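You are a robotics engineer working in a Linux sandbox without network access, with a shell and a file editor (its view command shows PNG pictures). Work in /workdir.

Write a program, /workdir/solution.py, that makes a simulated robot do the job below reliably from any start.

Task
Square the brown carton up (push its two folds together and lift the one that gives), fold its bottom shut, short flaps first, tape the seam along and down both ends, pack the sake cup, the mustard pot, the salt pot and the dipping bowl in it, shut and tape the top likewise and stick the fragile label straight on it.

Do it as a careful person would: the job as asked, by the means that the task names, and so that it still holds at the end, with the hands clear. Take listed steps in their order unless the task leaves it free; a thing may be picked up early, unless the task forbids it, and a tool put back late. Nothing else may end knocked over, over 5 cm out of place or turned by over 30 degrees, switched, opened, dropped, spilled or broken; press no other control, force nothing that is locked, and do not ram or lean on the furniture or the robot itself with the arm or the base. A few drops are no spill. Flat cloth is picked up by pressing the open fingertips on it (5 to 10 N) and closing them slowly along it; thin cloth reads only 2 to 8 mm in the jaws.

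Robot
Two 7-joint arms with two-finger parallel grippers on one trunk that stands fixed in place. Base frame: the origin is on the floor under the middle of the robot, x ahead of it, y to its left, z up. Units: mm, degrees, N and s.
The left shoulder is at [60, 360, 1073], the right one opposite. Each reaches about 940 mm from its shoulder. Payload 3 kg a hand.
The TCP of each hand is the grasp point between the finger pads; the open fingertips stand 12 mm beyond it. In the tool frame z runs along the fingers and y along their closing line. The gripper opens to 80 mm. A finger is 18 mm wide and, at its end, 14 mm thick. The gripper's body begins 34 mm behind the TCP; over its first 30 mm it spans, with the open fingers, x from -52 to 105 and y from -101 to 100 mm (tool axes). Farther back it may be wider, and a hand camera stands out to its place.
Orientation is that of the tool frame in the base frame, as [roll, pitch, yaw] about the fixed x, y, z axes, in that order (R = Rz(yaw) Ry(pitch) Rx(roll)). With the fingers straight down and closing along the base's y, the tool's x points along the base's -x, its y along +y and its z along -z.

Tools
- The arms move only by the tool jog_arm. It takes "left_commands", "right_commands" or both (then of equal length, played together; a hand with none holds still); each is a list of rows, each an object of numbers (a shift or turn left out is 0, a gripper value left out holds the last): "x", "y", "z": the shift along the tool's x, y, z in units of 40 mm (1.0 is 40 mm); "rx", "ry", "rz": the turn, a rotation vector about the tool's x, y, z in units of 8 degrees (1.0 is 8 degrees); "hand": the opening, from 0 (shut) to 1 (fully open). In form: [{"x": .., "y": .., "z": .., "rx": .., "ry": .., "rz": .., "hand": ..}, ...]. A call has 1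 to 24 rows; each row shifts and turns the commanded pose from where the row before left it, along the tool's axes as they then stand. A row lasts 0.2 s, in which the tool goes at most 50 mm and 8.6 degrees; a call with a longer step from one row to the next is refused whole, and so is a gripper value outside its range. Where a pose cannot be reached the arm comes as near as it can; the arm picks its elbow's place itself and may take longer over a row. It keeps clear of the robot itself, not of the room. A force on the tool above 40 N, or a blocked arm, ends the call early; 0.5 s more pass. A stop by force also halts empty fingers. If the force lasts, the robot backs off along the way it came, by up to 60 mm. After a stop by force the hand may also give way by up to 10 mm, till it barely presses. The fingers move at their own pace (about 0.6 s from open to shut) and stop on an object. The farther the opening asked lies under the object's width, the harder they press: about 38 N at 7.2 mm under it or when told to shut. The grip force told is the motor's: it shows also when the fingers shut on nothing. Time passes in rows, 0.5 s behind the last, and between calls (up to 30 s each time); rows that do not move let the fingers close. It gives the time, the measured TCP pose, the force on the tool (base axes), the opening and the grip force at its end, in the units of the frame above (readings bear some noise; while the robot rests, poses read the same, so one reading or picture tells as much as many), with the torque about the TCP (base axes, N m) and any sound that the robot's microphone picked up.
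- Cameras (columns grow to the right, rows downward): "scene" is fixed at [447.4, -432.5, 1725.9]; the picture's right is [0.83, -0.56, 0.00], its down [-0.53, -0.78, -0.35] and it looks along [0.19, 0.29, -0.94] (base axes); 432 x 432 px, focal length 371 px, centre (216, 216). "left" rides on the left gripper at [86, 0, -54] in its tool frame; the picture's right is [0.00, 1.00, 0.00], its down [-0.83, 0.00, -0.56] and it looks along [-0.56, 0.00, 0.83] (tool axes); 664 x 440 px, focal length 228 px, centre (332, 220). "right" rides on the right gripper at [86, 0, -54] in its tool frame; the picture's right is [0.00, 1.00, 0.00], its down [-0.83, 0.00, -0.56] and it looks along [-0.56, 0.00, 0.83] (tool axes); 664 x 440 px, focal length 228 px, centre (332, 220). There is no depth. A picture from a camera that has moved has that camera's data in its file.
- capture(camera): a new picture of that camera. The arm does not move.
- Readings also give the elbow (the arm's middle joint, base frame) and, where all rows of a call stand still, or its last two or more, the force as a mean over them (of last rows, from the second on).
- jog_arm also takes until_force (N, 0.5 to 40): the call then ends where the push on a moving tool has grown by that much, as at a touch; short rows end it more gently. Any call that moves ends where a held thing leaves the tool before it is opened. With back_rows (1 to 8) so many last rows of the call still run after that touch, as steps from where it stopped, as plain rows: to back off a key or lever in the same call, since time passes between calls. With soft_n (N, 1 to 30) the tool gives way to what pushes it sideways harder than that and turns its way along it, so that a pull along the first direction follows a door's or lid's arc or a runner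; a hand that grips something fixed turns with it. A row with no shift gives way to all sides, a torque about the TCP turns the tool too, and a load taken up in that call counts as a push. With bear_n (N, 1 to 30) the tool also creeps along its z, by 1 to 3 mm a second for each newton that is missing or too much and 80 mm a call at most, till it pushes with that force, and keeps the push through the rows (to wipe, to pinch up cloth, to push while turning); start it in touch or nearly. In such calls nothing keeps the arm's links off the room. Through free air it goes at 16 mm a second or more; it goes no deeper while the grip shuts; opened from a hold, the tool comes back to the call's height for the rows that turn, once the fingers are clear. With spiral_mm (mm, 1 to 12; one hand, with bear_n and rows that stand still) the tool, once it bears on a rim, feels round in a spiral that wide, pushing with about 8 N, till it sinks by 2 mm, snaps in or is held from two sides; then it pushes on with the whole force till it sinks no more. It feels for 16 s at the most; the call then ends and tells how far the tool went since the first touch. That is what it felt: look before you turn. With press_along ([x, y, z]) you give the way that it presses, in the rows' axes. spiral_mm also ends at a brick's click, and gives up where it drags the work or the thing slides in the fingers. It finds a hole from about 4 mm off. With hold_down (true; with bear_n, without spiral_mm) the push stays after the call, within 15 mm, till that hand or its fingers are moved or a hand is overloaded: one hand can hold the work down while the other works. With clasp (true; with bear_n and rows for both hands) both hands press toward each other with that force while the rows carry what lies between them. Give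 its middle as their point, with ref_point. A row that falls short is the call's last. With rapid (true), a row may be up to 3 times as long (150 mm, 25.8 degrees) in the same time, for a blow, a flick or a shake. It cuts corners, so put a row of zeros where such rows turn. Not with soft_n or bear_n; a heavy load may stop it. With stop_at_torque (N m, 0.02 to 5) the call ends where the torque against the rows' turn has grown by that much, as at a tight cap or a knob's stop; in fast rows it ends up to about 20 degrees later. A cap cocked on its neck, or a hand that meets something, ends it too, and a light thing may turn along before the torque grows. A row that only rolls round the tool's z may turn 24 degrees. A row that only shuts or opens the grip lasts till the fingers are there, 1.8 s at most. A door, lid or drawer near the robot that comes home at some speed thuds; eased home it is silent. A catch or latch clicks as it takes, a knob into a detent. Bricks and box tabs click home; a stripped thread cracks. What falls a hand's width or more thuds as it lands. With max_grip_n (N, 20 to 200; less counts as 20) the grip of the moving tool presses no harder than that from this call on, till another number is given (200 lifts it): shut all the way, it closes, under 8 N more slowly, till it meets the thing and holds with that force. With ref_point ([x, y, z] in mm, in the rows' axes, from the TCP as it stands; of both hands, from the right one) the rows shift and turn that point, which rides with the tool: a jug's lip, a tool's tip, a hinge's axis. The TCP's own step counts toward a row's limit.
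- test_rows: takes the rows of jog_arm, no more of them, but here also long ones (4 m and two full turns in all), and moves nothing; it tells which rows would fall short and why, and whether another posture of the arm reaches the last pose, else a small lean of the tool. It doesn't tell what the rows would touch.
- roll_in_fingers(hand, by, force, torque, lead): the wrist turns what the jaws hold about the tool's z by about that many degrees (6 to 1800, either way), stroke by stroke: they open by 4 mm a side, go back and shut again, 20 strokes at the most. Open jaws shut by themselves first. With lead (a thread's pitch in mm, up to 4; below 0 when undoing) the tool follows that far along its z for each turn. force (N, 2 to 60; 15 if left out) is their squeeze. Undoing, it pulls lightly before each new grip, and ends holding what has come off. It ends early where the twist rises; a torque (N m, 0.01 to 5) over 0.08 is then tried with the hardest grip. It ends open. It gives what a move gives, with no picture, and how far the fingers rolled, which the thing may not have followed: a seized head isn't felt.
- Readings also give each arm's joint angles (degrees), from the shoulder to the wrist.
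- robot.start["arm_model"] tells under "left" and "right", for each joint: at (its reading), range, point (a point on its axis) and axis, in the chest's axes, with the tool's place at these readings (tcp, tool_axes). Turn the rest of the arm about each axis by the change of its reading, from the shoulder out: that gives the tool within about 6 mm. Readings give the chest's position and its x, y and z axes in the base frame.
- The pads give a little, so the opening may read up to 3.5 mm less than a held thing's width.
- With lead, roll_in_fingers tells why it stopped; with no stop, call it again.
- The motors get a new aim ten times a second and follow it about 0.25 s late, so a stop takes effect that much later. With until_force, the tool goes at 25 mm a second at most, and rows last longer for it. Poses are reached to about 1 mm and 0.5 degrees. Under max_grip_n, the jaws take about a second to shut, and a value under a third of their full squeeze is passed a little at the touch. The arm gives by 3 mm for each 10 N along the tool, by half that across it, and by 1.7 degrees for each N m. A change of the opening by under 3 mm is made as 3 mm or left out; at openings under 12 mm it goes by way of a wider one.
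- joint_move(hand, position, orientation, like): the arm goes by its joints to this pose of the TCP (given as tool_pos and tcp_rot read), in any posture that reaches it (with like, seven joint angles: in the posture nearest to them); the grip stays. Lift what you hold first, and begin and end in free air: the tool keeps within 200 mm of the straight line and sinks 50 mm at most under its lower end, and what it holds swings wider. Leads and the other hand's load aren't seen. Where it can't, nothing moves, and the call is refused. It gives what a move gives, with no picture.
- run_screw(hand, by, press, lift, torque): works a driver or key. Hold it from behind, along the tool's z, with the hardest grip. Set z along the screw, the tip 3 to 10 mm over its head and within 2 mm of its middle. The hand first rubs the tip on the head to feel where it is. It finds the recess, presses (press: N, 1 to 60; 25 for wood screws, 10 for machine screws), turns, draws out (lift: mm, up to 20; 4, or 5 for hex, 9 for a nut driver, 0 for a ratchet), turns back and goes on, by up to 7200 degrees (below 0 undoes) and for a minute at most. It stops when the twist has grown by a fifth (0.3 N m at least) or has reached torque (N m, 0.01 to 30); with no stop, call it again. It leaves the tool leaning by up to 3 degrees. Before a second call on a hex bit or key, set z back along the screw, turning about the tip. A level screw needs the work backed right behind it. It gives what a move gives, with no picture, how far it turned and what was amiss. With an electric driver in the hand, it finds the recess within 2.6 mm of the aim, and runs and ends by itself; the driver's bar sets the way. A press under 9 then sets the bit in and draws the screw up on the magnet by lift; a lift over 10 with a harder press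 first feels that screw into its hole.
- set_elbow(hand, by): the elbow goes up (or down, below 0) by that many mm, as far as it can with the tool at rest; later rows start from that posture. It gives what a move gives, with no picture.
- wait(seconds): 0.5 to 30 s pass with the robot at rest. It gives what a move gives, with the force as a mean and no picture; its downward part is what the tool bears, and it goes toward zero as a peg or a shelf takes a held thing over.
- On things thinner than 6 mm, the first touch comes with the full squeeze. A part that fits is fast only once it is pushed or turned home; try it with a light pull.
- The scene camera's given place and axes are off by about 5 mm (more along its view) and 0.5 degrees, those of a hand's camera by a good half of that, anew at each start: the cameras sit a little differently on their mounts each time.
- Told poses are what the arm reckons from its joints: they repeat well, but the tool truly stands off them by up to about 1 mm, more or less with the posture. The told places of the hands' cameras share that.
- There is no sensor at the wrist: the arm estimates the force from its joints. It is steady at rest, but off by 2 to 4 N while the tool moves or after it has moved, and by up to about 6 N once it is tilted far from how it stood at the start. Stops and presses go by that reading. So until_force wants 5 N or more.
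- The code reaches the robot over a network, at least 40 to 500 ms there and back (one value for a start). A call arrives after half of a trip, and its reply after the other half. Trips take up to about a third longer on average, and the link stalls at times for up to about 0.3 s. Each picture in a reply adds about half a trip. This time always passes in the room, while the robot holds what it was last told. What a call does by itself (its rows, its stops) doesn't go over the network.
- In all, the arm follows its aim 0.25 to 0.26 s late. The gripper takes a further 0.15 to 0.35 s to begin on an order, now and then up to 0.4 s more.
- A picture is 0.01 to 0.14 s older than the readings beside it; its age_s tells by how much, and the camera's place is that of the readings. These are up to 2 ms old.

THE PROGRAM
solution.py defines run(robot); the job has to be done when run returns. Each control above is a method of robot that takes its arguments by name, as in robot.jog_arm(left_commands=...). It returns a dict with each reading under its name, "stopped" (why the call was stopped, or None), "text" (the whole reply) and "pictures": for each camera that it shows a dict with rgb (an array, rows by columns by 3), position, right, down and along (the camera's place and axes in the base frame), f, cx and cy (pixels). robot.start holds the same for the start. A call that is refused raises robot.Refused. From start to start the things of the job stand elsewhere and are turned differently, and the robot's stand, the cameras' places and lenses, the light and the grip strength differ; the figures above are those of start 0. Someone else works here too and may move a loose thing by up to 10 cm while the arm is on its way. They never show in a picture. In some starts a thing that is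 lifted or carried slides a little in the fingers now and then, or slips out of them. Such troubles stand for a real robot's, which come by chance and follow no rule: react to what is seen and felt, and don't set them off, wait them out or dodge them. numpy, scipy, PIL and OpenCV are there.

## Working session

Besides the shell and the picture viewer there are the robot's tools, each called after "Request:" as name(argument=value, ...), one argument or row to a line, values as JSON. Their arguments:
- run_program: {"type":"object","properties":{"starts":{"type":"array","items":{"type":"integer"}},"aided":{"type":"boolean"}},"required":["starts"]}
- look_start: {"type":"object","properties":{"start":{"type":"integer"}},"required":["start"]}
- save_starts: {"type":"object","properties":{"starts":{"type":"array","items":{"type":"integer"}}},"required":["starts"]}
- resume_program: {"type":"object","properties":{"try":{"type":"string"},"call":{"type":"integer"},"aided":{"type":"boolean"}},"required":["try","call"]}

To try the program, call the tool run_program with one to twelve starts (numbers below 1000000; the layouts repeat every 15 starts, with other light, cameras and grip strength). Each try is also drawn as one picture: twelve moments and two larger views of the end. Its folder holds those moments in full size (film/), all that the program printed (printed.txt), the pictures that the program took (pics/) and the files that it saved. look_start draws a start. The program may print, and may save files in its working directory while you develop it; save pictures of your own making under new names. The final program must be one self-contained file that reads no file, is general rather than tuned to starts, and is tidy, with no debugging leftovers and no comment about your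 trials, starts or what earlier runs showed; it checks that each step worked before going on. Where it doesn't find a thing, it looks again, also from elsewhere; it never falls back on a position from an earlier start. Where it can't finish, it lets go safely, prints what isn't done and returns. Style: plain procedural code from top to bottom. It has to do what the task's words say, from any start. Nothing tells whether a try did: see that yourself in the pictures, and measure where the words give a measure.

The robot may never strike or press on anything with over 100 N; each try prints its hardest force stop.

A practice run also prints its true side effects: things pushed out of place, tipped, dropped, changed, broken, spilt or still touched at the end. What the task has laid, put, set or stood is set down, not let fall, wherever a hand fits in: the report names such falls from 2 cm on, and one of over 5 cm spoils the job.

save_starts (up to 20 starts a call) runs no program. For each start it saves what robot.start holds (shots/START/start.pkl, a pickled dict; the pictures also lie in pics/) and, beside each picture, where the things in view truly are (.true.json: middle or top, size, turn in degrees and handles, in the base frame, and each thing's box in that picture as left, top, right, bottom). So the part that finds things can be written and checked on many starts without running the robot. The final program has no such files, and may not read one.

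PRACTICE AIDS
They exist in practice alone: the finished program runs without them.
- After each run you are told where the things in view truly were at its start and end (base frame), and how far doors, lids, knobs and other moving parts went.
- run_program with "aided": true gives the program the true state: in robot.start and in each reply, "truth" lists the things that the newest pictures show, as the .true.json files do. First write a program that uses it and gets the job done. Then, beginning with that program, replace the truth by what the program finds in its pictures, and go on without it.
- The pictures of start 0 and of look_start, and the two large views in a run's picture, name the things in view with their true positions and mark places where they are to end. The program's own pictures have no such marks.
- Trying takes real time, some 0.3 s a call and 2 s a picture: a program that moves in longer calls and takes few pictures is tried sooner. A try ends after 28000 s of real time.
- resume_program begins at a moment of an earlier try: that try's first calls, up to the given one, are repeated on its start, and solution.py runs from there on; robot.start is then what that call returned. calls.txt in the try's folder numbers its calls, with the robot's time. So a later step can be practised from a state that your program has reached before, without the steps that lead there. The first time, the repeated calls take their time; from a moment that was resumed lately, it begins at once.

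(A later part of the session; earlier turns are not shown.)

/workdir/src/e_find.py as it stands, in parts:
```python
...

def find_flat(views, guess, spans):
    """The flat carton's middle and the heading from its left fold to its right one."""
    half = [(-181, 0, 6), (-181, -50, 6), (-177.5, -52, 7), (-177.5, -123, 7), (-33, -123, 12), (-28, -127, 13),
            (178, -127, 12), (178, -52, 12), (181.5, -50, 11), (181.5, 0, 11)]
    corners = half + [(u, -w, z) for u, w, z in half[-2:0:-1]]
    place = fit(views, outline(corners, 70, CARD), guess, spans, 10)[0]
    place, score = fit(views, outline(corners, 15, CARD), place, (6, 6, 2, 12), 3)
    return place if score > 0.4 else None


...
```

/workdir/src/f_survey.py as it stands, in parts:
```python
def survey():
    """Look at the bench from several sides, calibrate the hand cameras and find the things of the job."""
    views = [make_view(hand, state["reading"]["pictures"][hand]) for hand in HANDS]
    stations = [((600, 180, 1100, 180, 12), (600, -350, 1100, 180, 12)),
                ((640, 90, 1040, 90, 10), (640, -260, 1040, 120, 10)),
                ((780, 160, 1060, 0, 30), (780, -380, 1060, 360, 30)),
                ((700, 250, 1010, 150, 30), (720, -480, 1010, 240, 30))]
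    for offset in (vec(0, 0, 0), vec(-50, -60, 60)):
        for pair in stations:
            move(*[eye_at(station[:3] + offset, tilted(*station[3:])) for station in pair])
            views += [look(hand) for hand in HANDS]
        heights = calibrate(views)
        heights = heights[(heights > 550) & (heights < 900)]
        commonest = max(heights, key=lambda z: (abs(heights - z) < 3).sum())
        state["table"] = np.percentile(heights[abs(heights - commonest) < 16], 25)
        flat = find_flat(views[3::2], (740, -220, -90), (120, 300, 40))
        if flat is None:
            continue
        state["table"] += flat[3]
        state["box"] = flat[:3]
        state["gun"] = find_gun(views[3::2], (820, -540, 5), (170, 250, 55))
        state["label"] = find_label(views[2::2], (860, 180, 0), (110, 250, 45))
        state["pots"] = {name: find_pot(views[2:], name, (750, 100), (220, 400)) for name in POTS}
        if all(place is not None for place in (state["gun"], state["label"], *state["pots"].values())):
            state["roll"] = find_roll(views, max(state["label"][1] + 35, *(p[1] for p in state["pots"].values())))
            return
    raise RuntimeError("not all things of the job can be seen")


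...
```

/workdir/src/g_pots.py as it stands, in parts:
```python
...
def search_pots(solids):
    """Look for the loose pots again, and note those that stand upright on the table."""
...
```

```bash
cd /workdir; cat src/g_pots.py src/h_box.py
```

```text
# ---------------------------------------------------------------- room for the hand

def shoulder(hand):
    start = state["robot"].start
    return vec(*start["arm_model"][hand]["point"][0]) + start["chest position"]


def wrist(hand, pose):
    """Where the forearm ends, and the way from the tool's axis to there."""
    heel, along = pose[0] - pose[1][:, 2] * 207, pose[1][:, 2]
    back = unit(np.cross(np.cross(along, shoulder(hand) - heel), along))
    return heel + back * 88, back


def reach_to_spare(hand, pose):
    """The mm left till the arm is stretched, or the degrees left till the wrist is wound up, whichever is less."""
    arm = wrist(hand, pose)[0] - shoulder(hand)
    wound = swing_and_heading(hand, pose[1])[1] - heading_of(arm) - (135 if hand == "left" else 225)
    return min(717 - np.linalg.norm(arm), 155 - abs(wound))


def hand_balls(hand, pose):
    """Balls (x, y, z, radius) that fill the fingers, the gripper, its camera, the wrist and the forearm."""
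    gap = pose[2] / 2
    balls = [(0, side * (gap + y), z, r) for side in (-1, 1) for y, z, r in ((7, 4, 10), (12, -18, 13))]
    balls += [(0, y, -54, 21) for y in range(-84, 85, 21)] + [(0, y, -80, 30) for y in (-75, 75)]
    balls += [(43 * cos(a), 43 * sin(a), -55, 11) for a in range(0, 360, 45)]
    balls += [(x, y, -59, 19) for x in (72, 98) for y in (-10, 10)] + [(0, 0, z, 52) for z in (-105, -155, -205)]
    balls = vec(*balls)
    balls[:, :3] = pose[0] + balls[:, :3] @ pose[1].T
    centre, back = wrist(hand, pose)
    bracket = np.cross(pose[1][:, 2], back) * (-75 if hand == "left" else 75)
    forearm = unit(shoulder(hand) - centre)
    return np.vstack([balls, *[(*centre + shift, 55) for shift in (0, bracket, bracket + forearm * 80, forearm * 180)]])


def solid(place, half_u=0, half_w=0, top=0, rounded=0, bulge=0):
    """An obstacle: an upright rectangle, widened sideways by rounded and to all sides by bulge."""
    return place, half_u, half_w, top, rounded, bulge


def gap_to(balls, solids):
    """For each ball, the room between it and the nearest solid."""
    gaps = np.full(len(balls), np.inf)
    for place, half_u, half_w, top, rounded, bulge in solids:
        u, w, z = ((balls[:, :3] - on_table(place)) @ np.column_stack([toward(place[2]), toward(place[2] + 90), Z])).T
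        aside = np.maximum(np.hypot(np.maximum(abs(u) - half_u, 0), np.maximum(abs(w) - half_w, 0)) - rounded, 0)
        gaps = np.minimum(gaps, np.hypot(aside, np.maximum(z - top, 0)) - bulge - balls[:, 3])
    return gaps


def fixtures():
    feeder = (*local(state["label"], 26, 0, 0)[:2], state["label"][2])
    return [solid(feeder, 60, 60, 75), solid(state["label"], 60, 40, 77),
            solid((800, state["roll"], 0), 400, 0, ROLL_HEIGHT, bulge=ROLL_RADIUS)]


def other_pots(name):
    return [solid(place, top=POTS[other][0], rounded=POT_RADIUS) for other, place in state["pots"].items() if other != name]


def open_box(place):
    return [solid(place, HALF_LENGTH + 38, HALF_WIDTH + 4, 170), solid(place, HALF_LENGTH + 4, HALF_WIDTH + 54, 162)]


def pack_spot():
    """Where the carton is packed: as far from the pots as the tape gun and the left arm's reach allow."""
    return vec(676, np.clip(state["gun"][1] + 215, -260, -175), ACROSS)


# ---------------------------------------------------------------- handling pots

def pot_pose(name, place, heading, tilt, short=0, opening=72):
    return on_table(place, POTS[name][0] - 4) - toward(heading) * short, tilted(heading, tilt), opening


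def lifted(pose, height, opening=None):
    """The pose that much higher, and a little to the side that the wrist is on."""
    way = 2 * Z - pose[1][:, 2]
    return shifted(pose, way / way[2] * min(height, 70) + Z * max(height - 70, 0), opening)


def best_hold(name, place, solids, hands=HANDS, tilts=(0, 15, 30, 45, 52), shorts=(0,)):
    """The roomiest way to hold a pot at a place, as (room, hand, heading, tilt, short)."""
    holds = []
    for hand, step, tilt, short in itertools.product(hands, range(15, 360, 15), tilts, shorts):
        heading = LOWEST_HEADING[hand] // 15 * 15 + step
        pose = pot_pose(name, place, heading, tilt, short)
        room = reach_to_spare(hand, pose)
        if room > 0:
            room = min(room, gap_to(hand_balls(hand, pose), solids).min())
        ease = min(room, 22) - 0.06 * tilt - 0.01 * abs(heading - 180) - 0.8 * short
        holds.append((ease, room, hand, heading, tilt, short))
    return max(holds)[1:]


def travel(hand, pose, height):
    """Go up, across at that height over the table, and down to the pose."""
    level = state["table"] + height
    move_one(hand, [shifted(aim(hand), Z * max(level - aim(hand)[0][2], 0)), shifted(pose, Z * max(level - pose[0][2], 0)), pose])


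def stand_aside(hand):
    pose = on_table((480, 430 if hand == "left" else -450), 330), tilted(180), 80
    if np.linalg.norm(aim(hand)[0] - pose[0]) > 5:
        travel(hand, pose, 260)


def search_pots(solids):
    """Look for the loose pots again, and note those that stand upright on the table."""
    stand_aside("right")
    views = []
    for x, y, heading in ((600, 60, 150), (640, state["roll"] - 130, 180), (780, 60, 0)):
        travel("left", eye_at(on_table((x, y), 380), tilted(heading, 25)), 260)
        views.append(look("left"))
    for name in state["pots"]:
        place = find_pot(views, name, (750, 100), (230, 420))
        require(place is not None, f"the {name} doesn't stand anywhere in sight")
        state["pots"][name] = place


def pick_pot(name, hold):
    """Take a pot and lift it a little. False if it isn't where it was noted; then its new place is noted."""
    _, hand, *grip = hold
    stand_aside(HANDS[hand == "left"])
    noted = state["pots"][name]
    travel(hand, lifted(pot_pose(name, noted, *grip), 60, 80), 240)
    views = [look(hand)]
    place = find_pot(views, name, noted, (120, 120))
    if place is not None:
        state["pots"][name] = place
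        if np.linalg.norm(place - noted) > 7:
            return False
        pose = pot_pose(name, place, *grip)
        if not move_one(hand, [lifted(pose, 40), pose], mm=8, until_force=12) and 44 < shut(hand, 20) < 58:
            move_one(hand, lifted(aim(hand), 60), mm=12)
            if width(hand) > 44:
                return True
        let_go(hand, 72)
        move_one(hand, lifted(aim(hand), 60), mm=12)
    search_pots([])
    return False


def free_spot(name, hold, keep_out, solids):
    """A free spot near the packing place where this hold can set the pot down, and the pose for that."""
    _, hand, _, tilt, short = hold
    front = min(640, *(place[0] for place in state["pots"].values()))
    spots = vec(*[(x, y, state["table"], POT_RADIUS) for x in np.arange(front, 860, 12) for y in np.arange(-60, state["roll"], 12)])
    room = np.minimum(gap_to(spots, fixtures() + other_pots(name)), gap_to(spots, keep_out) + 20)
    wish = np.minimum(room, 50) - 0.12 * np.linalg.norm(spots[:, :2] - (640, pack_spot()[1] + 290), axis=1)
    spots = [spots[k] for k in np.argsort(-wish) if room[k] > 20]
    for spot in spots[:150]:
        room, _, heading, _, _ = best_hold(name, spot, solids, (hand,), (tilt,), (short,))
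        if room > 6 and best_hold(name, spot, fixtures() + other_pots(name) + open_box(pack_spot()), tilts=(0, 30, 45))[0] > 6:
            return vec(*spot[:2], 0), pot_pose(name, spot, heading, tilt, short, None)
    return None, None


def shift_pot(name, keep_out, boxes):
    """Try to carry a pot to a free spot. False if there is no room for the hand at either end."""
    solids = fixtures() + other_pots(name) + boxes
    for shorts in ((0,), (7, 14)):
        holds = sorted((best_hold(name, state["pots"][name], solids, (hand,), shorts=shorts) for hand in HANDS), reverse=True)
        for hold in holds:
            spot, pose = free_spot(name, hold, keep_out, solids) if hold[0] > 2 else (None, None)
            if spot is None:
                continue
            if pick_pot(name, hold):
                hand = hold[1]
                travel(hand, lifted(pose, 60), 240 if boxes else 150)
                move_one(hand, lifted(pose, 12), mm=12)
                move_one(hand, lifted(pose, -1), mm=2, until_force=7)
                let_go(hand, 72)
                move_one(hand, lifted(aim(hand), 60), mm=12)
                state["pots"][name] = spot
            return True
    return False


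def clear_pots(keep_out):
    """Move those pots that stand where the carton needs room, or that it would shut off."""
    def in_the_way(name):
        place = state["pots"][name]
        return (gap_to(vec((*on_table(place), POT_RADIUS)), keep_out)[0] < 0
                or best_hold(name, place, fixtures() + open_box(pack_spot()))[0] < 4)

    for _ in range(10):
        names = [name for name in POTS if in_the_way(name)]
        if not names:
            return
        require(any(shift_pot(name, keep_out, []) for name in names), f"there is no room to move the {names[0]}")
    raise RuntimeError("the pots could not be moved out of the carton's way")


# ---------------------------------------------------------------- squaring the carton up

def within_reach(flat):
    """Where the flat carton has to lie for the left hand to reach its left fold."""
    way = (shoulder("left") - local(flat, -195, 0, 0)) * (1, 1, 0)
    return flat + unit(way) * max(np.linalg.norm(way) - 755, 0)


def lying_spot():
    return vec(660, np.clip(state["gun"][1] + 225, -240, -165), -25)


def carton_way():
    """The parts of the table that the carton and the fingers pass over till it stands."""
    flat, near, lying = state["box"], within_reach(state["box"]), lying_spot()
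    parts = np.linspace(0, 1, 6)
    return ([solid(flat + (near - flat) * part, 181, 127, rounded=8) for part in parts]
            + [solid(near + (lying - near) * part, 80, 127, rounded=12) for part in parts]
            + [solid(near, 222, 100, rounded=6), solid(lying, 112, 127, rounded=12), solid((*WORK_SPOT, 0), rounded=150)])


def locate_flat():
    for shift in (-70, -130):
        travel("right", eye_at(on_table(state["box"], 330) + X * shift, tilted(180, 20)), 200)
        flat = find_flat([look("right")], state["box"], (110, 110, 20), 0)
        if flat is not None:
            moved = np.linalg.norm(flat[:3] - state["box"])
            state["box"] = flat[:3]
            return moved
    raise RuntimeError("the flat carton can't be seen")


def make_room():
    """Clear the pots out of the carton's way and draw it within reach of both hands."""
    for _ in range(5):
        clear_pots(carton_way())
        stand_aside("left")
        if locate_flat() > 10:
            continue
        flat, near = state["box"], within_reach(state["box"])
        if np.linalg.norm(near - flat) < 12:
            return
        press = tips_at(local(flat, 0, 0, 5), tilted(flat[2] - 90), 80)
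        travel("right", shifted(press, Z * 20), 100)
        move(right=[press, shifted(press, near - flat), shifted(press, near - flat + Z * 20)], mm=8)
        state["box"] = near
    raise RuntimeError("the flat carton could not be brought within reach")


def at_folds(place, front, side, squeeze=1, left_tilt=0, right_tilt=0):
    """Both hands' poses against the two folds, while the lower walls rise at these angles from their shared edge."""
    u, edge = toward(place[2]), local(place, 0, 0, BOARD)
    inward = u * cos((side - front) / 2) + Z * sin((side - front) / 2)
    corner = BOARD * sin((front + side) / 2)
    left = edge + (Z * sin(front) - u * cos(front)) * 2 * HALF_LENGTH + inward * (0.75 * squeeze - corner)
    right = edge + (Z * sin(side) + u * cos(side)) * 2 * HALF_WIDTH - inward * (0.25 * squeeze - corner)
    left_axes, right_axes = tilted(place[2] + 180, -left_tilt), tilted(place[2], -right_tilt)
    return (left - left_axes @ vec(-9, 0, 9), left_axes, 50), (right - right_axes @ vec(-9, 0, 4), right_axes, 50)


def move_both(pairs, **options):
    return move(*map(list, zip(*pairs)), **options)


def feel_table(hand):
    """Touch the table under the upright fingers and tell its height."""
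    require(move_one(hand, shifted(aim(hand), -Z * 14), mm=1, until_force=6), "the fingers don't feel the table")
    height = measured(hand)[0][2] - 12
    move_one(hand, shifted(aim(hand), Z * 3))
    return height


def square_up():
    """Push the folds together, lift the left one, overbend the creases so that they stay, and lay the tube down."""
    flat, lying = state["box"], lying_spot()
    edge, middle, end = (vec(*local(place, u, 0, 0)[:2], place[2]) for place, u in ((flat, 30), (lying, 30), (lying, 105)))
    for hand, pose in zip(HANDS[::-1], at_folds(edge + toward(edge[2]) * 5, 0, 2, -26)[::-1]):
        travel(hand, shifted(pose, Z * 30), 200)
    move(*[shifted(aim(hand), -Z * 24) for hand in HANDS], mm=8)
    heights = [feel_table(hand) for hand in HANDS]
    require(max(abs(height - state["table"]) for height in heights) < 5, "a hand came down on the carton")
    state["table"] = np.mean(heights)
    move(*at_folds(edge, 0, 2, -20))
    move(*at_folds(edge, 0, 2, 26), mm=4)
    rising = [(5, 2, 26), (12, 2, 24), (18, 4, 16), (22, 12, 6), (27, 22, 3), (35, 35, 2, 15, 5), (45, 45, 1, 25, 10)]
    move_both([at_folds(edge, *shape) for shape in rising], mm=9, deg=4)
    move_both([at_folds(edge + (middle - edge) * k / 6, 45, 45, 1, 25, 10) for k in range(1, 7)], mm=9, deg=4)
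    move_both([at_folds(middle, *shape) for shape in ((52, 52, 1, 28, 15), (58, 58, 1, 30, 18), (64, 64, 1, 30, 20))], mm=9, deg=4)
    for _ in range(2):
        call("wait", seconds=30)
    lowering = [(0, 56, 56, 28, 15), (0.1, 46, 56, 28, 10), (0.3, 35, 66, 30, 5), (0.5, 25, 75, 30, 0), (0.75, 14, 85, 30, 0), (1, 6, 91, 30, 0)]
    for part, front, side, *tilts in lowering:
        move(*at_folds(middle + (end - middle) * part, front, side, 1, *tilts), mm=9, deg=4)
    u = toward(lying[2])
    move(shifted(aim("left"), -u * 20), shifted(aim("right"), u * 25), mm=2)
    move([shifted(aim("left"), -u * 40 + Z * 10), shifted(aim("left"), -u * 50 + Z * 230)], shifted(aim("right"), u * 20 + Z * 80), mm=20)
    state["box"] = lying


def stand_up():
    """Take the lying tube by its upper near flap and stand it on its top flaps, bottom up."""
    move(*[station(hand, state["box"] + (40, 0, 0)) for hand in HANDS])
    roof = outline(rectangle(-106, 106, -127, 127, 157), 12, (4, 4, 2))
    place, score = fit([look(hand) for hand in HANDS], roof, state["box"], (70, 50, 8, 10), 5)
    require(score > 0.4, "the carton hasn't stayed square")
    u, w = toward(place[2]), toward(place[2] + 90)
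    level, R = 155.25 + place[3], axes(w, Z)
    grip = local(place, 40, -97.5, level)
    stand_aside("left")
    move(right=[(grip - w * 60 + Z * 120, tilted(place[2] - 90, -10), 60), tips_at(grip - w * 50, R)])
    move(right=tips_at(grip, R), mm=15)
    require(2 < shut("right", 30) < 6, "the fingers missed the carton's flap")
    state["box"] = vec(*WORK_SPOT, ACROSS)
    way = []
    for part in np.linspace(0, 1, 13):
        point = on_table(grip + (on_box(40, 76.75, 0) - grip) * part, 223 * sin(90 * part) + level * cos(90 * part) + 5)
        way.append(tips_at(point, turn(Z, (ACROSS - place[2]) * part) @ turn(u, -90 * part) @ R))
    move(right=way, mm=15, deg=5)
    move(right=shifted(way[-1], -Z * 7), mm=2)
    let_go("right", 40)
    move(right=shifted(aim("right"), Z * 60), mm=15)


# ---------------------------------------------------------------- flaps

def turn_box(side, hinge, splay, goal):
    """Slide the carton to a place by the flap on one side (its heading from the seam), which leans out by splay."""
    start = state["box"]
    depth = (HALF_WIDTH if side % 180 else HALF_LENGTH) + BOARD / 2

    def pinch(place, out=47, opening=None):
        n = toward(place[2] + side)
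        flap = n * sin(splay) + Z * cos(splay)
        return tips_at(on_table(place, hinge) + n * depth + flap * out, axes(-flap, -n), opening)

    stand_aside("left")
    move(right=pinch(start, 110, 44))
    move(right=pinch(start), mm=12)
    require(2 < shut("right", 30) < 6, "the fingers missed the carton's flap")
    move(right=[shifted(pinch(start + (goal - start) * part), Z) for part in np.linspace(0, 1, 8)], mm=15, deg=5)
    let_go("right", 44)
    move(right=pinch(goal, 110), mm=15)
    state["box"] = goal


def fold_short_flaps(base, start, end):
    """Plough both short flaps in from opposite ends, and hold them past level till they stay."""
    def plough(angle, away=0, up=0):
        poses = []
        for side in (-1, 1):
            dip = max(np.interp(angle, (20, 70), (20, 8)), angle - 88)
            radius = np.interp(angle, (-25, 0, 80, 100, 135), (44, 50, 37, 34, 24))
            point = on_box(side * (HALF_LENGTH - radius * sin(angle) + BOARD * cos(angle) + away), 0,
                           base + WALL + radius * cos(angle) + BOARD * sin(angle) + up)
            poses.append(tips_at(point, tilted(state["box"][2] + 90 + 90 * side, 90 - dip), 60, edge=-9))
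        return poses

    move_both([plough(start, 45, 90), plough(start, 25)])
    move_both([plough(angle) for angle in np.linspace(start, 100, 9)], mm=7)
    move_both([plough(angle) for angle in np.linspace(110, end, 3)], mm=4, deg=4)
    for _ in range(2):
        call("wait", seconds=30)
    move_both([plough(angle) for angle in (118, 105, 90, 70, 55)], mm=8, deg=6)
    move_both([plough(55, 50, 20), plough(20, 60, 110)], mm=20)


def long_plough(base, side, angle, away=0, up=0):
    radius, stand_off = np.interp(angle, (0, 90), (56, 50)), BOARD + 9 * abs(sin(angle - 52))
    point = on_box(0, side * (HALF_WIDTH - radius * sin(angle) + stand_off * cos(angle) + away),
                   base + WALL + BOARD + radius * cos(angle) + stand_off * sin(angle) + up)
    return tips_at(point, tilted(state["box"][2] + 90 * side, -38), 70)


def fold_long_flaps(base, start):
    """Plough both long flaps shut; the left hand ends holding both down, astride the seam at its near end."""
    def astride(angle):
        point = on_box(-60, 62 - 62 * sin(angle) + BOARD * cos(angle), base + WALL + BOARD + 62 * cos(angle) + BOARD * sin(angle))
        return tips_at(point, tilted(state["box"][2] + 130, -38), 20, edge=9)

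    move_both([[long_plough(base, side, start, *shift) for side in (1, -1)] for shift in ((50, 70), (35, 0))])
    move_both([[long_plough(base, side, angle) for side in (1, -1)] for angle in np.linspace(start, 96, 10)], mm=6, deg=4)
    call("wait", seconds=20)
    move(left=[long_plough(base, 1, 70), long_plough(base, 1, 40), astride(35)], mm=10, deg=4)
    move(left=[astride(angle) for angle in (55, 70, 80, 90, 95)], mm=6, deg=4)
    move(right=[long_plough(base, -1, 96, 40, 30), long_plough(base, -1, 96, 160, 90)], mm=20)


def splay_flaps(heading, depth, hinge, angle):
    """Bend two opposite top flaps outward; heading points to the left hand's one."""
    def push(bend, up=0):
        radius, stand_off = np.interp(bend, (0, 90), (54, 50)), 9 * abs(cos(bend - 15))
        middle = on_table(state["box"], hinge + radius * cos(bend) + stand_off * sin(bend) + up)
        return [tips_at(middle + toward(way) * (depth + radius * sin(bend) - stand_off * cos(bend)), tilted(way, -15), 64)
                for way in (heading, heading + 180)]

    move_both([push(40, 110), push(-8, 45)])
    move_both([push(bend) for bend in np.linspace(-8, angle, 7)], mm=7)
    move_both([push(angle * 0.7), push(angle * 0.4), push(12), push(12, 60), push(40, 110)], mm=12)


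def turn_over():
    """Clasp the carton by its long walls and roll it end over end in two quarter turns, setting it down between."""
    w = toward(state["box"][2] + 90)

    def clasp(u, z, roll, dip, gap):
        poses, rolled = [], turn(w, roll)
        for side in (1, -1):
            R = tilted(state["box"][2] + 90 * side, dip - 90)
            poses.append(tips_at(on_box(u, side * (HALF_WIDTH + BOARD + gap + 9 * abs(sin(dip))), z), rolled @ R, 60))
        return poses

    move_both([clasp(-45, 250, 0, 50, 50), clasp(-45, 150, 0, 12, 20)])
    move(*clasp(-45, 150, 0, 12, -3.5), mm=5)
    move_both([clasp(-45, 200, 0, 0, -3.5), clasp(-20, 235, 20, 0, -3.5), clasp(30, 235, 70, 0, -3.5),
               clasp(50, 200, 90, 0, -3.5), clasp(50, 165, 90, 0, -3.5)], mm=10, deg=5)
    move(*clasp(50, 152, 90, 0, -3.5), mm=3)
    move_both([clasp(50, 152, 90, 0, 15), clasp(-10, 152, 90, 0, 15)], mm=10)
    move(*clasp(-10, 152, 90, 0, -3.5), mm=5)
    move_both([clasp(-10, 180, 90, 0, -3.5), clasp(0, 195, 110, 0, -3.5), clasp(30, 195, 150, 0, -3.5),
               clasp(43, 165, 180, 0, -3.5), clasp(43, 125, 180, -13, -3.5), clasp(43, 102, 180, -14, -3.5)], mm=10, deg=5)
    move(*clasp(43, 88, 180, -14, -3.5), mm=3)
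    move_both([clasp(43, 90, 180, -14, 12), clasp(43, 150, 180, -25, 45), clasp(43, 280, 180, -25, 80)], mm=15)
```

```bash
cd /workdir; cat src/i_tape.py src/j_pack.py src/y_run.py; cat dev/build dev/harness.py dev/lg dev/off.py dev/plan.py
```

```text
# ---------------------------------------------------------------- tape

def gun_grip(place, along=-55):
    return local(place, along, -17, 29), tilted(place[2] + 180), None


def take_gun(along):
    """Look where the gun lies now and grip its handle, so far along it. Gives the gun's place."""
    for shift in (-130, -190):
        travel("right", eye_at(on_table(np.minimum(state["gun"], (820, 0, 0)), 300) + X * shift, tilted(180, 8)), 240)
        place = find_gun([look("right")], state["gun"], (110, 110, 30))
        if place is None:
            continue
        state["gun"] = place
        travel("right", shifted(gun_grip(place, along), Z * 45, 56), 120)
        if not move(right=gun_grip(place, along), mm=8, until_force=12) and 19 < shut("right", 200) < 25:
            return place
        let_go("right", 56)
    raise RuntimeError("the tape gun could not be gripped")


def lay_gun(place, along):
    move(right=shifted(gun_grip(place, along), -Z * 4), mm=2, until_force=7)
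    let_go("right", 56)
    move(right=shifted(aim("right"), Z * 70), mm=20)
    state["gun"] = place


def slide_gun(goal):
    """Slide the gun over the table by the end of its handle."""
    take_gun(-135)
    move(right=gun_grip(goal, -135), mm=10)
    lay_gun(goal, -135)


def gun_at(u, z, lean, w=0):
    """The pose that has the gun's roller at (u, w, z) of the carton, its handle leaning toward the robot."""
    along = toward(state["box"][2])
    nose, back = along * sin(lean) - Z * cos(lean), along * cos(lean) + Z * sin(lean)
    return on_box(u, w, z) - nose * 198 + back * 33, axes(np.cross(back, nose), back), None


def tape_seam(base):
    """While the left hand holds the carton, run the tape up its far end, along the seam and down its near end."""
    top, end, home = base + WALL + 2 * BOARD, HALF_LENGTH + BOARD, state["gun"]
    way = (shoulder("right") - gun_grip(home)[0]) * (1, 1, 0)
    too_far = np.linalg.norm(way) - 780
    if too_far > 0:
        slide_gun(home + unit(way) * (too_far + 10))
    rest = take_gun(-55)
    carry = [shifted(gun_grip(rest), Z * 150), between("right", shifted(gun_grip(rest), Z * 250), gun_at(60, top + 40, 5, -170), 0.5)]
    move(right=carry[0], mm=15)
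    move(right=[carry[1], gun_at(150, top + 30, 5, -150), gun_at(150, top + 30, 5), gun_at(135, top - 45, 5)], mm=25, deg=6)

    state["heard"] = ""
    move(right=gun_at(end + 7.5, top - 45, 5), mm=2)
    move(right=gun_at(end + 8.5, top, 5), mm=5)
    move(right=[gun_at(end + 9 * cos(a), top + 9 * sin(a), 5 + a / 9) for a in (30, 60, 90)], mm=3)
    move(right=gun_at(0, top + 9, 15), mm=6)
    require("rip" in state["heard"], "the tape didn't take on the carton")

    beside = tips_at(on_box(0, 58, top - 7), tilted(state["box"][2] + 90, -30), 70, edge=9)
    move(left=shifted(aim("left"), Z * 15), mm=5)
    move(left=[shifted(aim("left"), Z * 50 + toward(state["box"][2] + 90) * 80), shifted(beside, Z * 30)], mm=15)
    move(left=beside, mm=5)
    move(right=[gun_at(u, top + 9, lean) for u, lean in ((-40, 30), (-80, 45), (-end, 55))], mm=10, deg=3)
    move(right=[gun_at(-end - 9 * sin(a), top + 9 * cos(a), 55 + 21 * a / 90) for a in (30, 60, 90)], mm=6)
    move(right=[gun_at(-end - 7.5, top - depth, 76) for depth in (10, 55)], mm=4)
    move(right=[gun_at(-end - 7.5, top - 55, lean) for lean in range(70, 39, -5)], mm=6)
    move(right=gun_at(-160, top - 55, 37), mm=10)
    cut = "snap" in state["heard"]

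    move(right=[gun_at(-160, top + 40, 20), gun_at(-40, top + 40, 5, -170), *carry[::-1], shifted(gun_grip(rest), Z * 12)], mm=25, deg=6)
    lay_gun(rest, -55)
    if too_far > 0:
        slide_gun(home)
    move(left=shifted(aim("left"), Z * 80 + toward(state["box"][2] + 90) * 40), right=shifted(aim("right"), Z * 150), mm=20)
    require(cut, "the tape wasn't cut")


# ---------------------------------------------------------------- packing

def fetch_pot(name):
    """End with the pot in the right hand, held for packing. Pots it can't get at are first set down within its reach."""
    boxes = open_box(state["box"])
    keep_out = [solid(state["box"], HALF_LENGTH + 125, 400)]
    for _ in range(8):
        hold = best_hold(name, state["pots"][name], fixtures() + other_pots(name) + boxes, ("right",), (30,))
        if hold[0] > 4:
            if pick_pot(name, hold):
                return
        else:
            nearest = sorted(state["pots"], key=lambda other: np.linalg.norm(state["pots"][other] - state["pots"][name]))
            require(any(shift_pot(other, keep_out, boxes) for other in nearest), f"no hand can get at the {name}")
    raise RuntimeError(f"the {name} could not be taken")


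def in_box(u, w, z, roll=0, pivot=0, opening=None):
    """The right hand's pose in the carton with the TCP at (u, w, z), then rolled about a point pivot above it
    so that the fingers swing toward greater u. The gripper is as long as the carton, so only this reaches the ends."""
    rolled = turn(toward(state["box"][2] + 90), -roll)
    return on_box(u, w, z + pivot) - rolled @ Z * pivot, rolled @ tilted(state["box"][2] - 90, 30), opening


def set_in(name, u, w, roll):
    """Fetch a pot and stand it on the carton's floor."""
    fetch_pot(name)
    grip = POTS[name][0] - 4
    floor = (2 * BOARD if roll else BOARD) + 14 * abs(sin(roll))
    way = [in_box(u, w + height / 8, floor + grip + height, roll, -grip) for height in (190, 60, 10, 0)]
    travel("right", way[0], 240)
    move(right=way[1], mm=20)
    move(right=way[2], mm=8)
    move(right=way[3], mm=3)
    require(width("right") > 44, f"the {name} slipped out of the fingers")
    let_go("right", width("right") + 11)
    move(right=shifted(aim("right"), Z * 30), mm=10)
    del state["pots"][name]


def push_to_end(side, w):
    """Put the shut fingers beside the pot just set down, and open them to slide it to that end."""
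    move(right=in_box(0, w, 78, -12 * side, 60))
    shut("right", 20)
    move(right=[in_box(0, w, 44, -12 * side, 60), in_box(0, w, 44, 8 * side, 60)], mm=8, deg=4)
    move(right=[in_box(0, w, 44, 8 * side, 60, opening) for opening in range(14, 57, 6)])
    move(right=in_box(0, w, 80, opening=46), mm=10)


def push_to_far_side():
    """Slide the pot just set down across the carton with the half-open fingers."""
    move(right=in_box(0, -58, 72, opening=26))
    move(right=[in_box(0, -58, 44), in_box(0, -12, 44), in_box(0, -20, 80)], mm=6)


def pack_pots():
    stand_aside("left")
    for name, u, w, roll in (("dipping bowl", 32, -43, 17), ("mustard pot", -32, -38, -17),
                             ("salt pot", 0, -28, 0), ("sake cup", 0, -44, 0)):
        set_in(name, u, w, roll)
        if roll:
            push_to_end(np.sign(roll), w)
        elif state["pots"]:
            push_to_far_side()
        move(right=in_box(0, -15, 250), mm=20)
        locate_box(0, -27, -42)


# ---------------------------------------------------------------- the job

def close_bottom():
    locate_box(SKIRT, 0, 0)
    fold_short_flaps(SKIRT, 0, 132)
    locate_box(SKIRT, 90, 0)
    turn_box(-90, SKIRT + WALL + BOARD, 0, vec(*WORK_SPOT, ALONG))
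    locate_box(SKIRT, 90, 0)
    fold_long_flaps(SKIRT, 0)


def tape_bottom():
    tape_seam(SKIRT)
    locate_box(SKIRT, 90, 90)


def open_top():
    turn_over()
    locate_box(0, 0, 0)
    splay_flaps(state["box"][2] + 90, HALF_WIDTH, WALL + BOARD, 88)
    turn_box(0, WALL, 0, pack_spot())
    locate_box(0, 0, -42)
    splay_flaps(state["box"][2] + 180, HALF_LENGTH, WALL, 60)
    locate_box(0, -27, -42)


def close_top():
    fold_short_flaps(0, -30, 125)
    locate_box(0, 88, -42)
    turn_box(-90, WALL + BOARD, 42, vec(*WORK_SPOT, ALONG))
    locate_box(0, 88, -42)
    fold_long_flaps(0, -45)


def tape_top():
    tape_seam(0)
    locate_box(0, 90, 90)


STEPS = [survey, make_room, square_up, stand_up, close_bottom, tape_bottom, open_top, pack_pots, close_top, tape_top]
#!/usr/bin/env python3
"""build [from=RUN:stage[:first]] [last=stage] [only=a,b] [add=file]"""
import sys,glob,base64,pickle,py_compile
o=dict(a.split('=') for a in sys.argv[1:]); s=''.join(open(f).read() for f in sorted(glob.glob('/workdir/src/[a-y]_*.py')))
saved=first=None
if 'from' in o:
    r,st,*f=o['from'].split(':'); d=glob.glob(f'/workdir/runs/{r}*' if '_' not in r else f'/workdir/runs/{r}')[0]; b=open(f'{d}/at_{st}.pkl','rb').read(); saved=base64.b64encode(b).decode(); first=f[0] if f else st
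    print('resume',d.split('/')[-1],'call',pickle.loads(b)['n'])
if 'add' in o: s+=open('/workdir/dev/'+o['add']).read()
watch=[w for w in open('/workdir/dev/watch').read().split() if f'def {w}(' in s]
s+=f"\nSAVED={saved!r}\nFIRST={first!r}\nLAST={o.get('last')!r}\nONLY={o['only'].split(',') if 'only' in o else None!r}\nWATCH={watch!r}\n"+open('/workdir/dev/harness.py').read()
open('/workdir/solution.py','w').write(s); py_compile.compile('/workdir/solution.py',doraise=True); print('built',s.count('\n'))


# ================================================================ development harness
import pickle, base64, sys, traceback
D={'n':0,'T':{},'log':[],'views':[]}
def _truth():
    T=D['T']; seen=D.get('seen',()); s=''
    for n,t in sorted(T.items()):
        if n not in seen: continue
        if n=='brown carton': s+=f" C{[int(a) for a in t['centre']]}/{t['yaw']:.0f}/{t['tilt']}".replace(', ',',')
        elif n.startswith('brown carton'):
            if 'now' in t and abs(t['now'])>1.5 and not ('bottom' in n and abs(t['now']-90)<1) and n[13:] not in('back wall','right wall'): s+=' '+''.join(w[0] for w in n.split()[2:4])+f"={t['now']:.0f}"
        elif 'centre' in t:
            k=(tuple(t['centre']),t.get('tilt'))
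            if D.get('last',{}).get(n)!=k: s+=f" {n.split()[-1 if 'pot' not in n else 0][:4]}{[int(a) for a in t['centre']]}".replace(', ',',')+(f"/{t['yaw']:.0f}" if n not in POTS else '')+(f"t{t['tilt']}" if t.get('tilt') else '')
            D.setdefault('last',{})[n]=k
    return s
def _true_box():
    T=D['T']; c=T['brown carton']; i=T['brown carton inside']; yaw=(c['yaw']+135)%180-135
    w=toward(yaw+90); C=vec(*c['centre']); C=C+w*76.75*np.sign((vec(*i['top'])-C)@w)
    return vec(C[0],C[1],yaw),vec(*i['top'])
def say(*a): D['log'].append(' '.join(str(x) for x in a)); open('log.txt','a').write(D['log'][-1]+'\n')
_call=call
def call(name,**kw):
    r=_call(name,**kw); D['n']+=1
    tr=[t for t in r.get('truth',[]) or [] if isinstance(t,dict)]
    for t in tr: D['T'][t['name']]=t
    D['seen']={t['name'] for t in tr}
    f=sys._getframe(1)
    while f.f_code.co_name in ('move','move_one','move_both','travel','look','<listcomp>','shut','let_go'): f=f.f_back
    s=f"{D['n']} {f.f_code.co_name}:{f.f_lineno-f.f_code.co_firstlineno}"
    if name=='capture': s+=' cap '+kw['camera']
    else:
        for h in HANDS:
            if h+'_commands' in kw or name!='jog_arm': s+=f" {h[0].upper()}{np.round(force(h)).astype(int).tolist()}w{width(h):.0f}".replace(', ',',')
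        s+=' '+' '.join(l[:130] for l in r['text'].split('\n') if not (l.startswith(('time_s','left_','right_','chest','stops so')) or 'joints allow' in l or 'picture' in l))
        D.setdefault('q',[]).append((D['n'],f.f_code.co_name,*[state['reading'][h+'_joint angles'] for h in HANDS],*[width(h) for h in HANDS]))
    say(s+_truth()); return r
def _wrap(name):
    g=globals()[name]
    def w(*a,**k):
        r=g(*a,**k); s=f"   {name} {[x for x in a if isinstance(x,str)]} -> {r}"
        if name=='find_box' and 'brown carton' in D['T']: s+=f" true {_true_box()}"
        say(s.replace('array','').replace('np.float64','').replace('np.float32','')); return r
    globals()[name]=w
np.set_printoptions(precision=1,suppress=True,linewidth=200)
for _n in WATCH: _wrap(_n)
def run(robot):
    state.update(robot=robot,reading=robot.start,heard='',mount={})
    state['aim']={h:measured(h) for h in HANDS}
    if SAVED: d=pickle.loads(base64.b64decode(SAVED)); D['n']=d.pop('n'); state.update(d)
    names=[s.__name__ for s in STEPS]
    try:
        for n in (ONLY or names[names.index(FIRST or names[0]):names.index(LAST or names[-1])+1]):
            pickle.dump(dict({k:v for k,v in state.items() if k not in('robot','reading')},n=D['n']),open(f'at_{n}.pkl','wb'))
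            say('==',n,D['n']); globals()[n]()
        pickle.dump(dict({k:v for k,v in state.items() if k not in('robot','reading')},n=D['n']),open(f'at_end.pkl','wb'))
        print('OK to',n,D['n'])
    except Exception as e:
        print('FAILED in',n,D['n'],repr(e)[:200]); say(traceback.format_exc()[-600:])
        for c in ('left','right','scene'): call('capture',camera=c)
    pickle.dump(D,open('dev.pkl','wb'))
#!/bin/bash
# lg [run] [from-pattern] [to-pattern]
cd /workdir; d=$(ls -d runs/${1}* | tail -1); [ -d runs/$1 ] && [ -n "$1" ] && d=runs/$1; echo $d
sed -n "/${2:-.}/,/${3:-NEVER}/p" $d/log.txt | grep -v ' cap left' | sed 's/stopped: the push on the tool grew.*as was asked/TOUCH/' | cut -c1-${W:-170}
import sys,glob,json,pickle,re,os
from PIL import Image
G=globals()
for f in sorted(glob.glob('/workdir/src/[a-y]_*.py')): exec(compile(open(f).read(),f,'exec'),G)
state.update(table=740,mount={})
np.set_printoptions(precision=2,suppress=True,linewidth=170)
def loadpic(p):
    d=json.load(open(p[:-4]+'.json')); d['rgb']=np.array(Image.open(p).convert('RGB')); return d
def loadview(p,w=80):
    d=loadpic(p); h='left' if 'left' in p else 'right'
    C=np.column_stack([d['right'],d['down'],d['along']]); M=np.column_stack([[0,1,0],[-.8267,0,-.5626],[-.5626,0,.8267]]); R=C@M.T
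    state['reading']={h+'_tool_pos':d['position']-R@vec(86.5,0,-54.5),h+'_tcp_rot':Rotation.from_matrix(R).as_euler('xyz',degrees=True),h+'_width':w}
    return make_view(h,d)
def save(im,n='a'): Image.fromarray(im).save(f'/workdir/v/{n}.png')
import vis
def CV(v): return dict(v,position=v['eye'],right=v['axes'][:,0],down=v['axes'][:,1],along=v['axes'][:,2])
def layouts(): return pickle.load(open('/workdir/dev/lay.pkl','rb'))
from off import *
import time,types
TT=pickle.load(open('truth.pkl','rb')); ROLL=[289,289,386,438,488,387,337,240,288,337,288,288,488,438,288]
state['robot']=types.SimpleNamespace(start=pickle.load(open('/workdir/shots/0/start.pkl','rb')))
def load(s):
    T=TT[s]; c=T['brown carton']; g=T.get('red tape gun',dict(centre=[736,-672],yaw=9)); l=T['fragile label']
    state.update(box=vec(*c['centre'][:2],c['yaw'])+toward(c['yaw'])*75,gun=vec(*g['centre'][:2],g['yaw']),label=vec(*l['centre'][:2],l['yaw']+90),roll=ROLL[s],pots={n:vec(*T[n]['centre'][:2],0) for n in POTS})
out=[]
def pick(name,hold): out.append(f"{name[:3]}({state['pots'][name][0]:.0f},{state['pots'][name][1]:.0f}){hold[1][0].upper()}{hold[2]}/{hold[3]}:{hold[0]:.0f}"); return True
G.update(pick_pot=pick,travel=lambda *a,**k:0,move_one=lambda *a,**k:0,let_go=lambda *a:0,aim=lambda h:(Z,tilted(180),0),width=lambda h:50)
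def sim():
    out.clear()
    try:
        clear_pots(carton_way()); out.append('|'); state['box']=pack_spot()
        for n in ('dipping bowl','mustard pot','salt pot','sake cup'): fetch_pot(n); del state['pots'][n]; out[-1]+='*'
        return True
    except RuntimeError as e: out.append('!!! '+str(e))
if __name__=='__main__':
    for s in range(15):
        load(s); t=time.time(); d=np.linalg.norm(within_reach(state['box'])-state['box']); sim(); print(s,f'drag{d:.0f}',*out,f'{time.time()-t:.0f}s')
```

```bash
cd /workdir; python3 - <<'E'
import re
p='src/e_find.py'; s=open(p).read()
s=s.replace("def find_flat(views, guess, spans):","def find_flat(views, guess, spans, rise):").replace("place, (6, 6, 2, 12), 3)","place, (6, 6, 2, rise), 3)")
open(p,'w').write(s)
p='src/f_survey.py'; s=open(p).read()
s=s.replace("(120, 300, 40))","(120, 300, 40), 12)")
open(p,'w').write(s)
p='src/g_pots.py'; s=open(p).read()
s=s.replace("def search_pots(solids):","def search_pots():").replace("search_pots([])","search_pots()")
open(p,'w').write(s)
E
cat dev/watch; cd dev; ./build; ls ../runs | tail -5; ls ../shots/13 ../pics | head -30
```

```text
find_box find_flat find_gun find_pot find_label feel_table pick_pot
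built 1163
039_start8
039_start9
040_start12
040_start13
040_start14
../pics:

../shots/13:
pics
start.pkl
```

Request:
run_program(
  starts=[13],
  aided=true,
)

```text
start 13: the program ran to its end; ended at 30 s after 17 calls; force stops 0; side effects: none; picture: runs/041_start13/film.png
truly, at the start (base frame, mm): brown carton middle [731.0, -73.0, 742.0], turned -93.0 degrees; sake cup middle [625.0, 235.0, 760.0], turned 134.0 degrees; brown carton inside top [686.0, -71.0, 818.0], turned -93.0 degrees; mustard pot middle [718.0, 243.0, 761.0], turned -49.0 degrees; salt pot middle [894.0, 91.0, 759.0], turned -24.0 degrees; dipping bowl middle [649.0, 121.0, 757.0], turned 172.0 degrees; fragile label middle [862.0, 282.0, 815.0], turned -81.0 degrees; brown carton back bottom flap middle [634.0, -218.0, 751.0], turned to 0.0 degrees (shut 90.0, open 0.0); brown carton front bottom flap middle [642.0, -68.0, 742.0], turned to 0.0 degrees (shut 90.0, open 0.0); brown carton left bottom flap middle [648.0, -39.0, 748.0], turned to 0.0 degrees (shut 90.0, open 0.0); brown carton back wall middle [723.0, -223.0, 751.0], turned to 178.0 degrees (shut 90.0, open 0.0); brown carton left wall middle [733.0, -43.0, 748.0], turned to 2.0 degrees (shut 90.0, open 0.0); brown carton back top flap middle [811.0, -228.0, 751.0], turned to 0.0 degrees (shut 90.0, open 0.0); label feeder middle [887.0, 286.0, 777.0], turned -81.0 degrees; brown carton left top flap middle [817.0, -48.0, 748.0], turned to 0.0 degrees (shut 90.0, open 0.0); brown carton front top flap middle [820.0, -78.0, 742.0], turned to 0.0 degrees (shut 90.0, open 0.0)
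truly, at the end (base frame, mm): brown carton middle [731.0, -73.0, 742.0], turned -93.0 degrees; sake cup middle [625.0, 235.0, 760.0], turned 134.0 degrees; brown carton inside top [686.0, -71.0, 818.0], turned -93.0 degrees; mustard pot middle [718.0, 243.0, 761.0], turned -49.0 degrees; salt pot middle [894.0, 91.0, 759.0], turned -24.0 degrees; dipping bowl middle [649.0, 121.0, 757.0], turned 172.0 degrees; fragile label middle [862.0, 282.0, 815.0], turned -81.0 degrees; red tape gun middle [821.0, -478.0, 769.0], turned 1.0 degrees; label feeder middle [887.0, 286.0, 777.0], turned -81.0 degrees; brown carton right wall middle [721.0, -253.0, 744.0], turned to 2.0 degrees (shut 90.0, open 0.0); brown carton right top flap middle [806.0, -258.0, 744.0], turned to -0.0 degrees (shut 90.0, open 0.0); brown carton back wall middle [723.0, -223.0, 751.0], turned to 178.0 degrees (shut 90.0, open 0.0); brown carton back top flap middle [811.0, -228.0, 751.0], turned to 0.0 degrees (shut 90.0, open 0.0); brown carton right bottom flap middle [636.0, -248.0, 744.0], turned to -0.0 degrees (shut 90.0, open 0.0); brown carton back bottom flap middle [634.0, -218.0, 751.0], turned to 0.0 degrees (shut 90.0, open 0.0); brown carton left wall middle [733.0, -43.0, 748.0], turned to 2.0 degrees (shut 90.0, open 0.0)
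truly, parts that move: brown carton back bottom flap turns from 90 (shut) to 0 (open) degrees: 0 at the start, 0 to 0 on the way, 0 at the end; brown carton front bottom flap turns from 90 (shut) to 0 (open) degrees: 0 at the start, 0 to 0 on the way, 0 at the end; brown carton left bottom flap turns from 90 (shut) to 0 (open) degrees: 0 at the start, 0 to 0 on the way, 0 at the end; brown carton back wall turns from 90 (shut) to 0 (open) degrees: 178 at the start, 178 to 178 on the way, 178 at the end; brown carton left wall turns from 90 (shut) to 0 (open) degrees: 2 at the start, 2 to 2 on the way, 2 at the end; brown carton back top flap turns from 90 (shut) to 0 (open) degrees: 0 at the start, 0 to 0 on the way, 0 at the end; brown carton left top flap turns from 90 (shut) to 0 (open) degrees: 0 at the start, 0 to 0 on the way, 0 at the end; brown carton front top flap turns from 90 (shut) to 0 (open) degrees: 0 at the start, 0 to 0 on the way, 0 at the end
FAILED in make_room 14 RuntimeError('a pose is out of reach')
```

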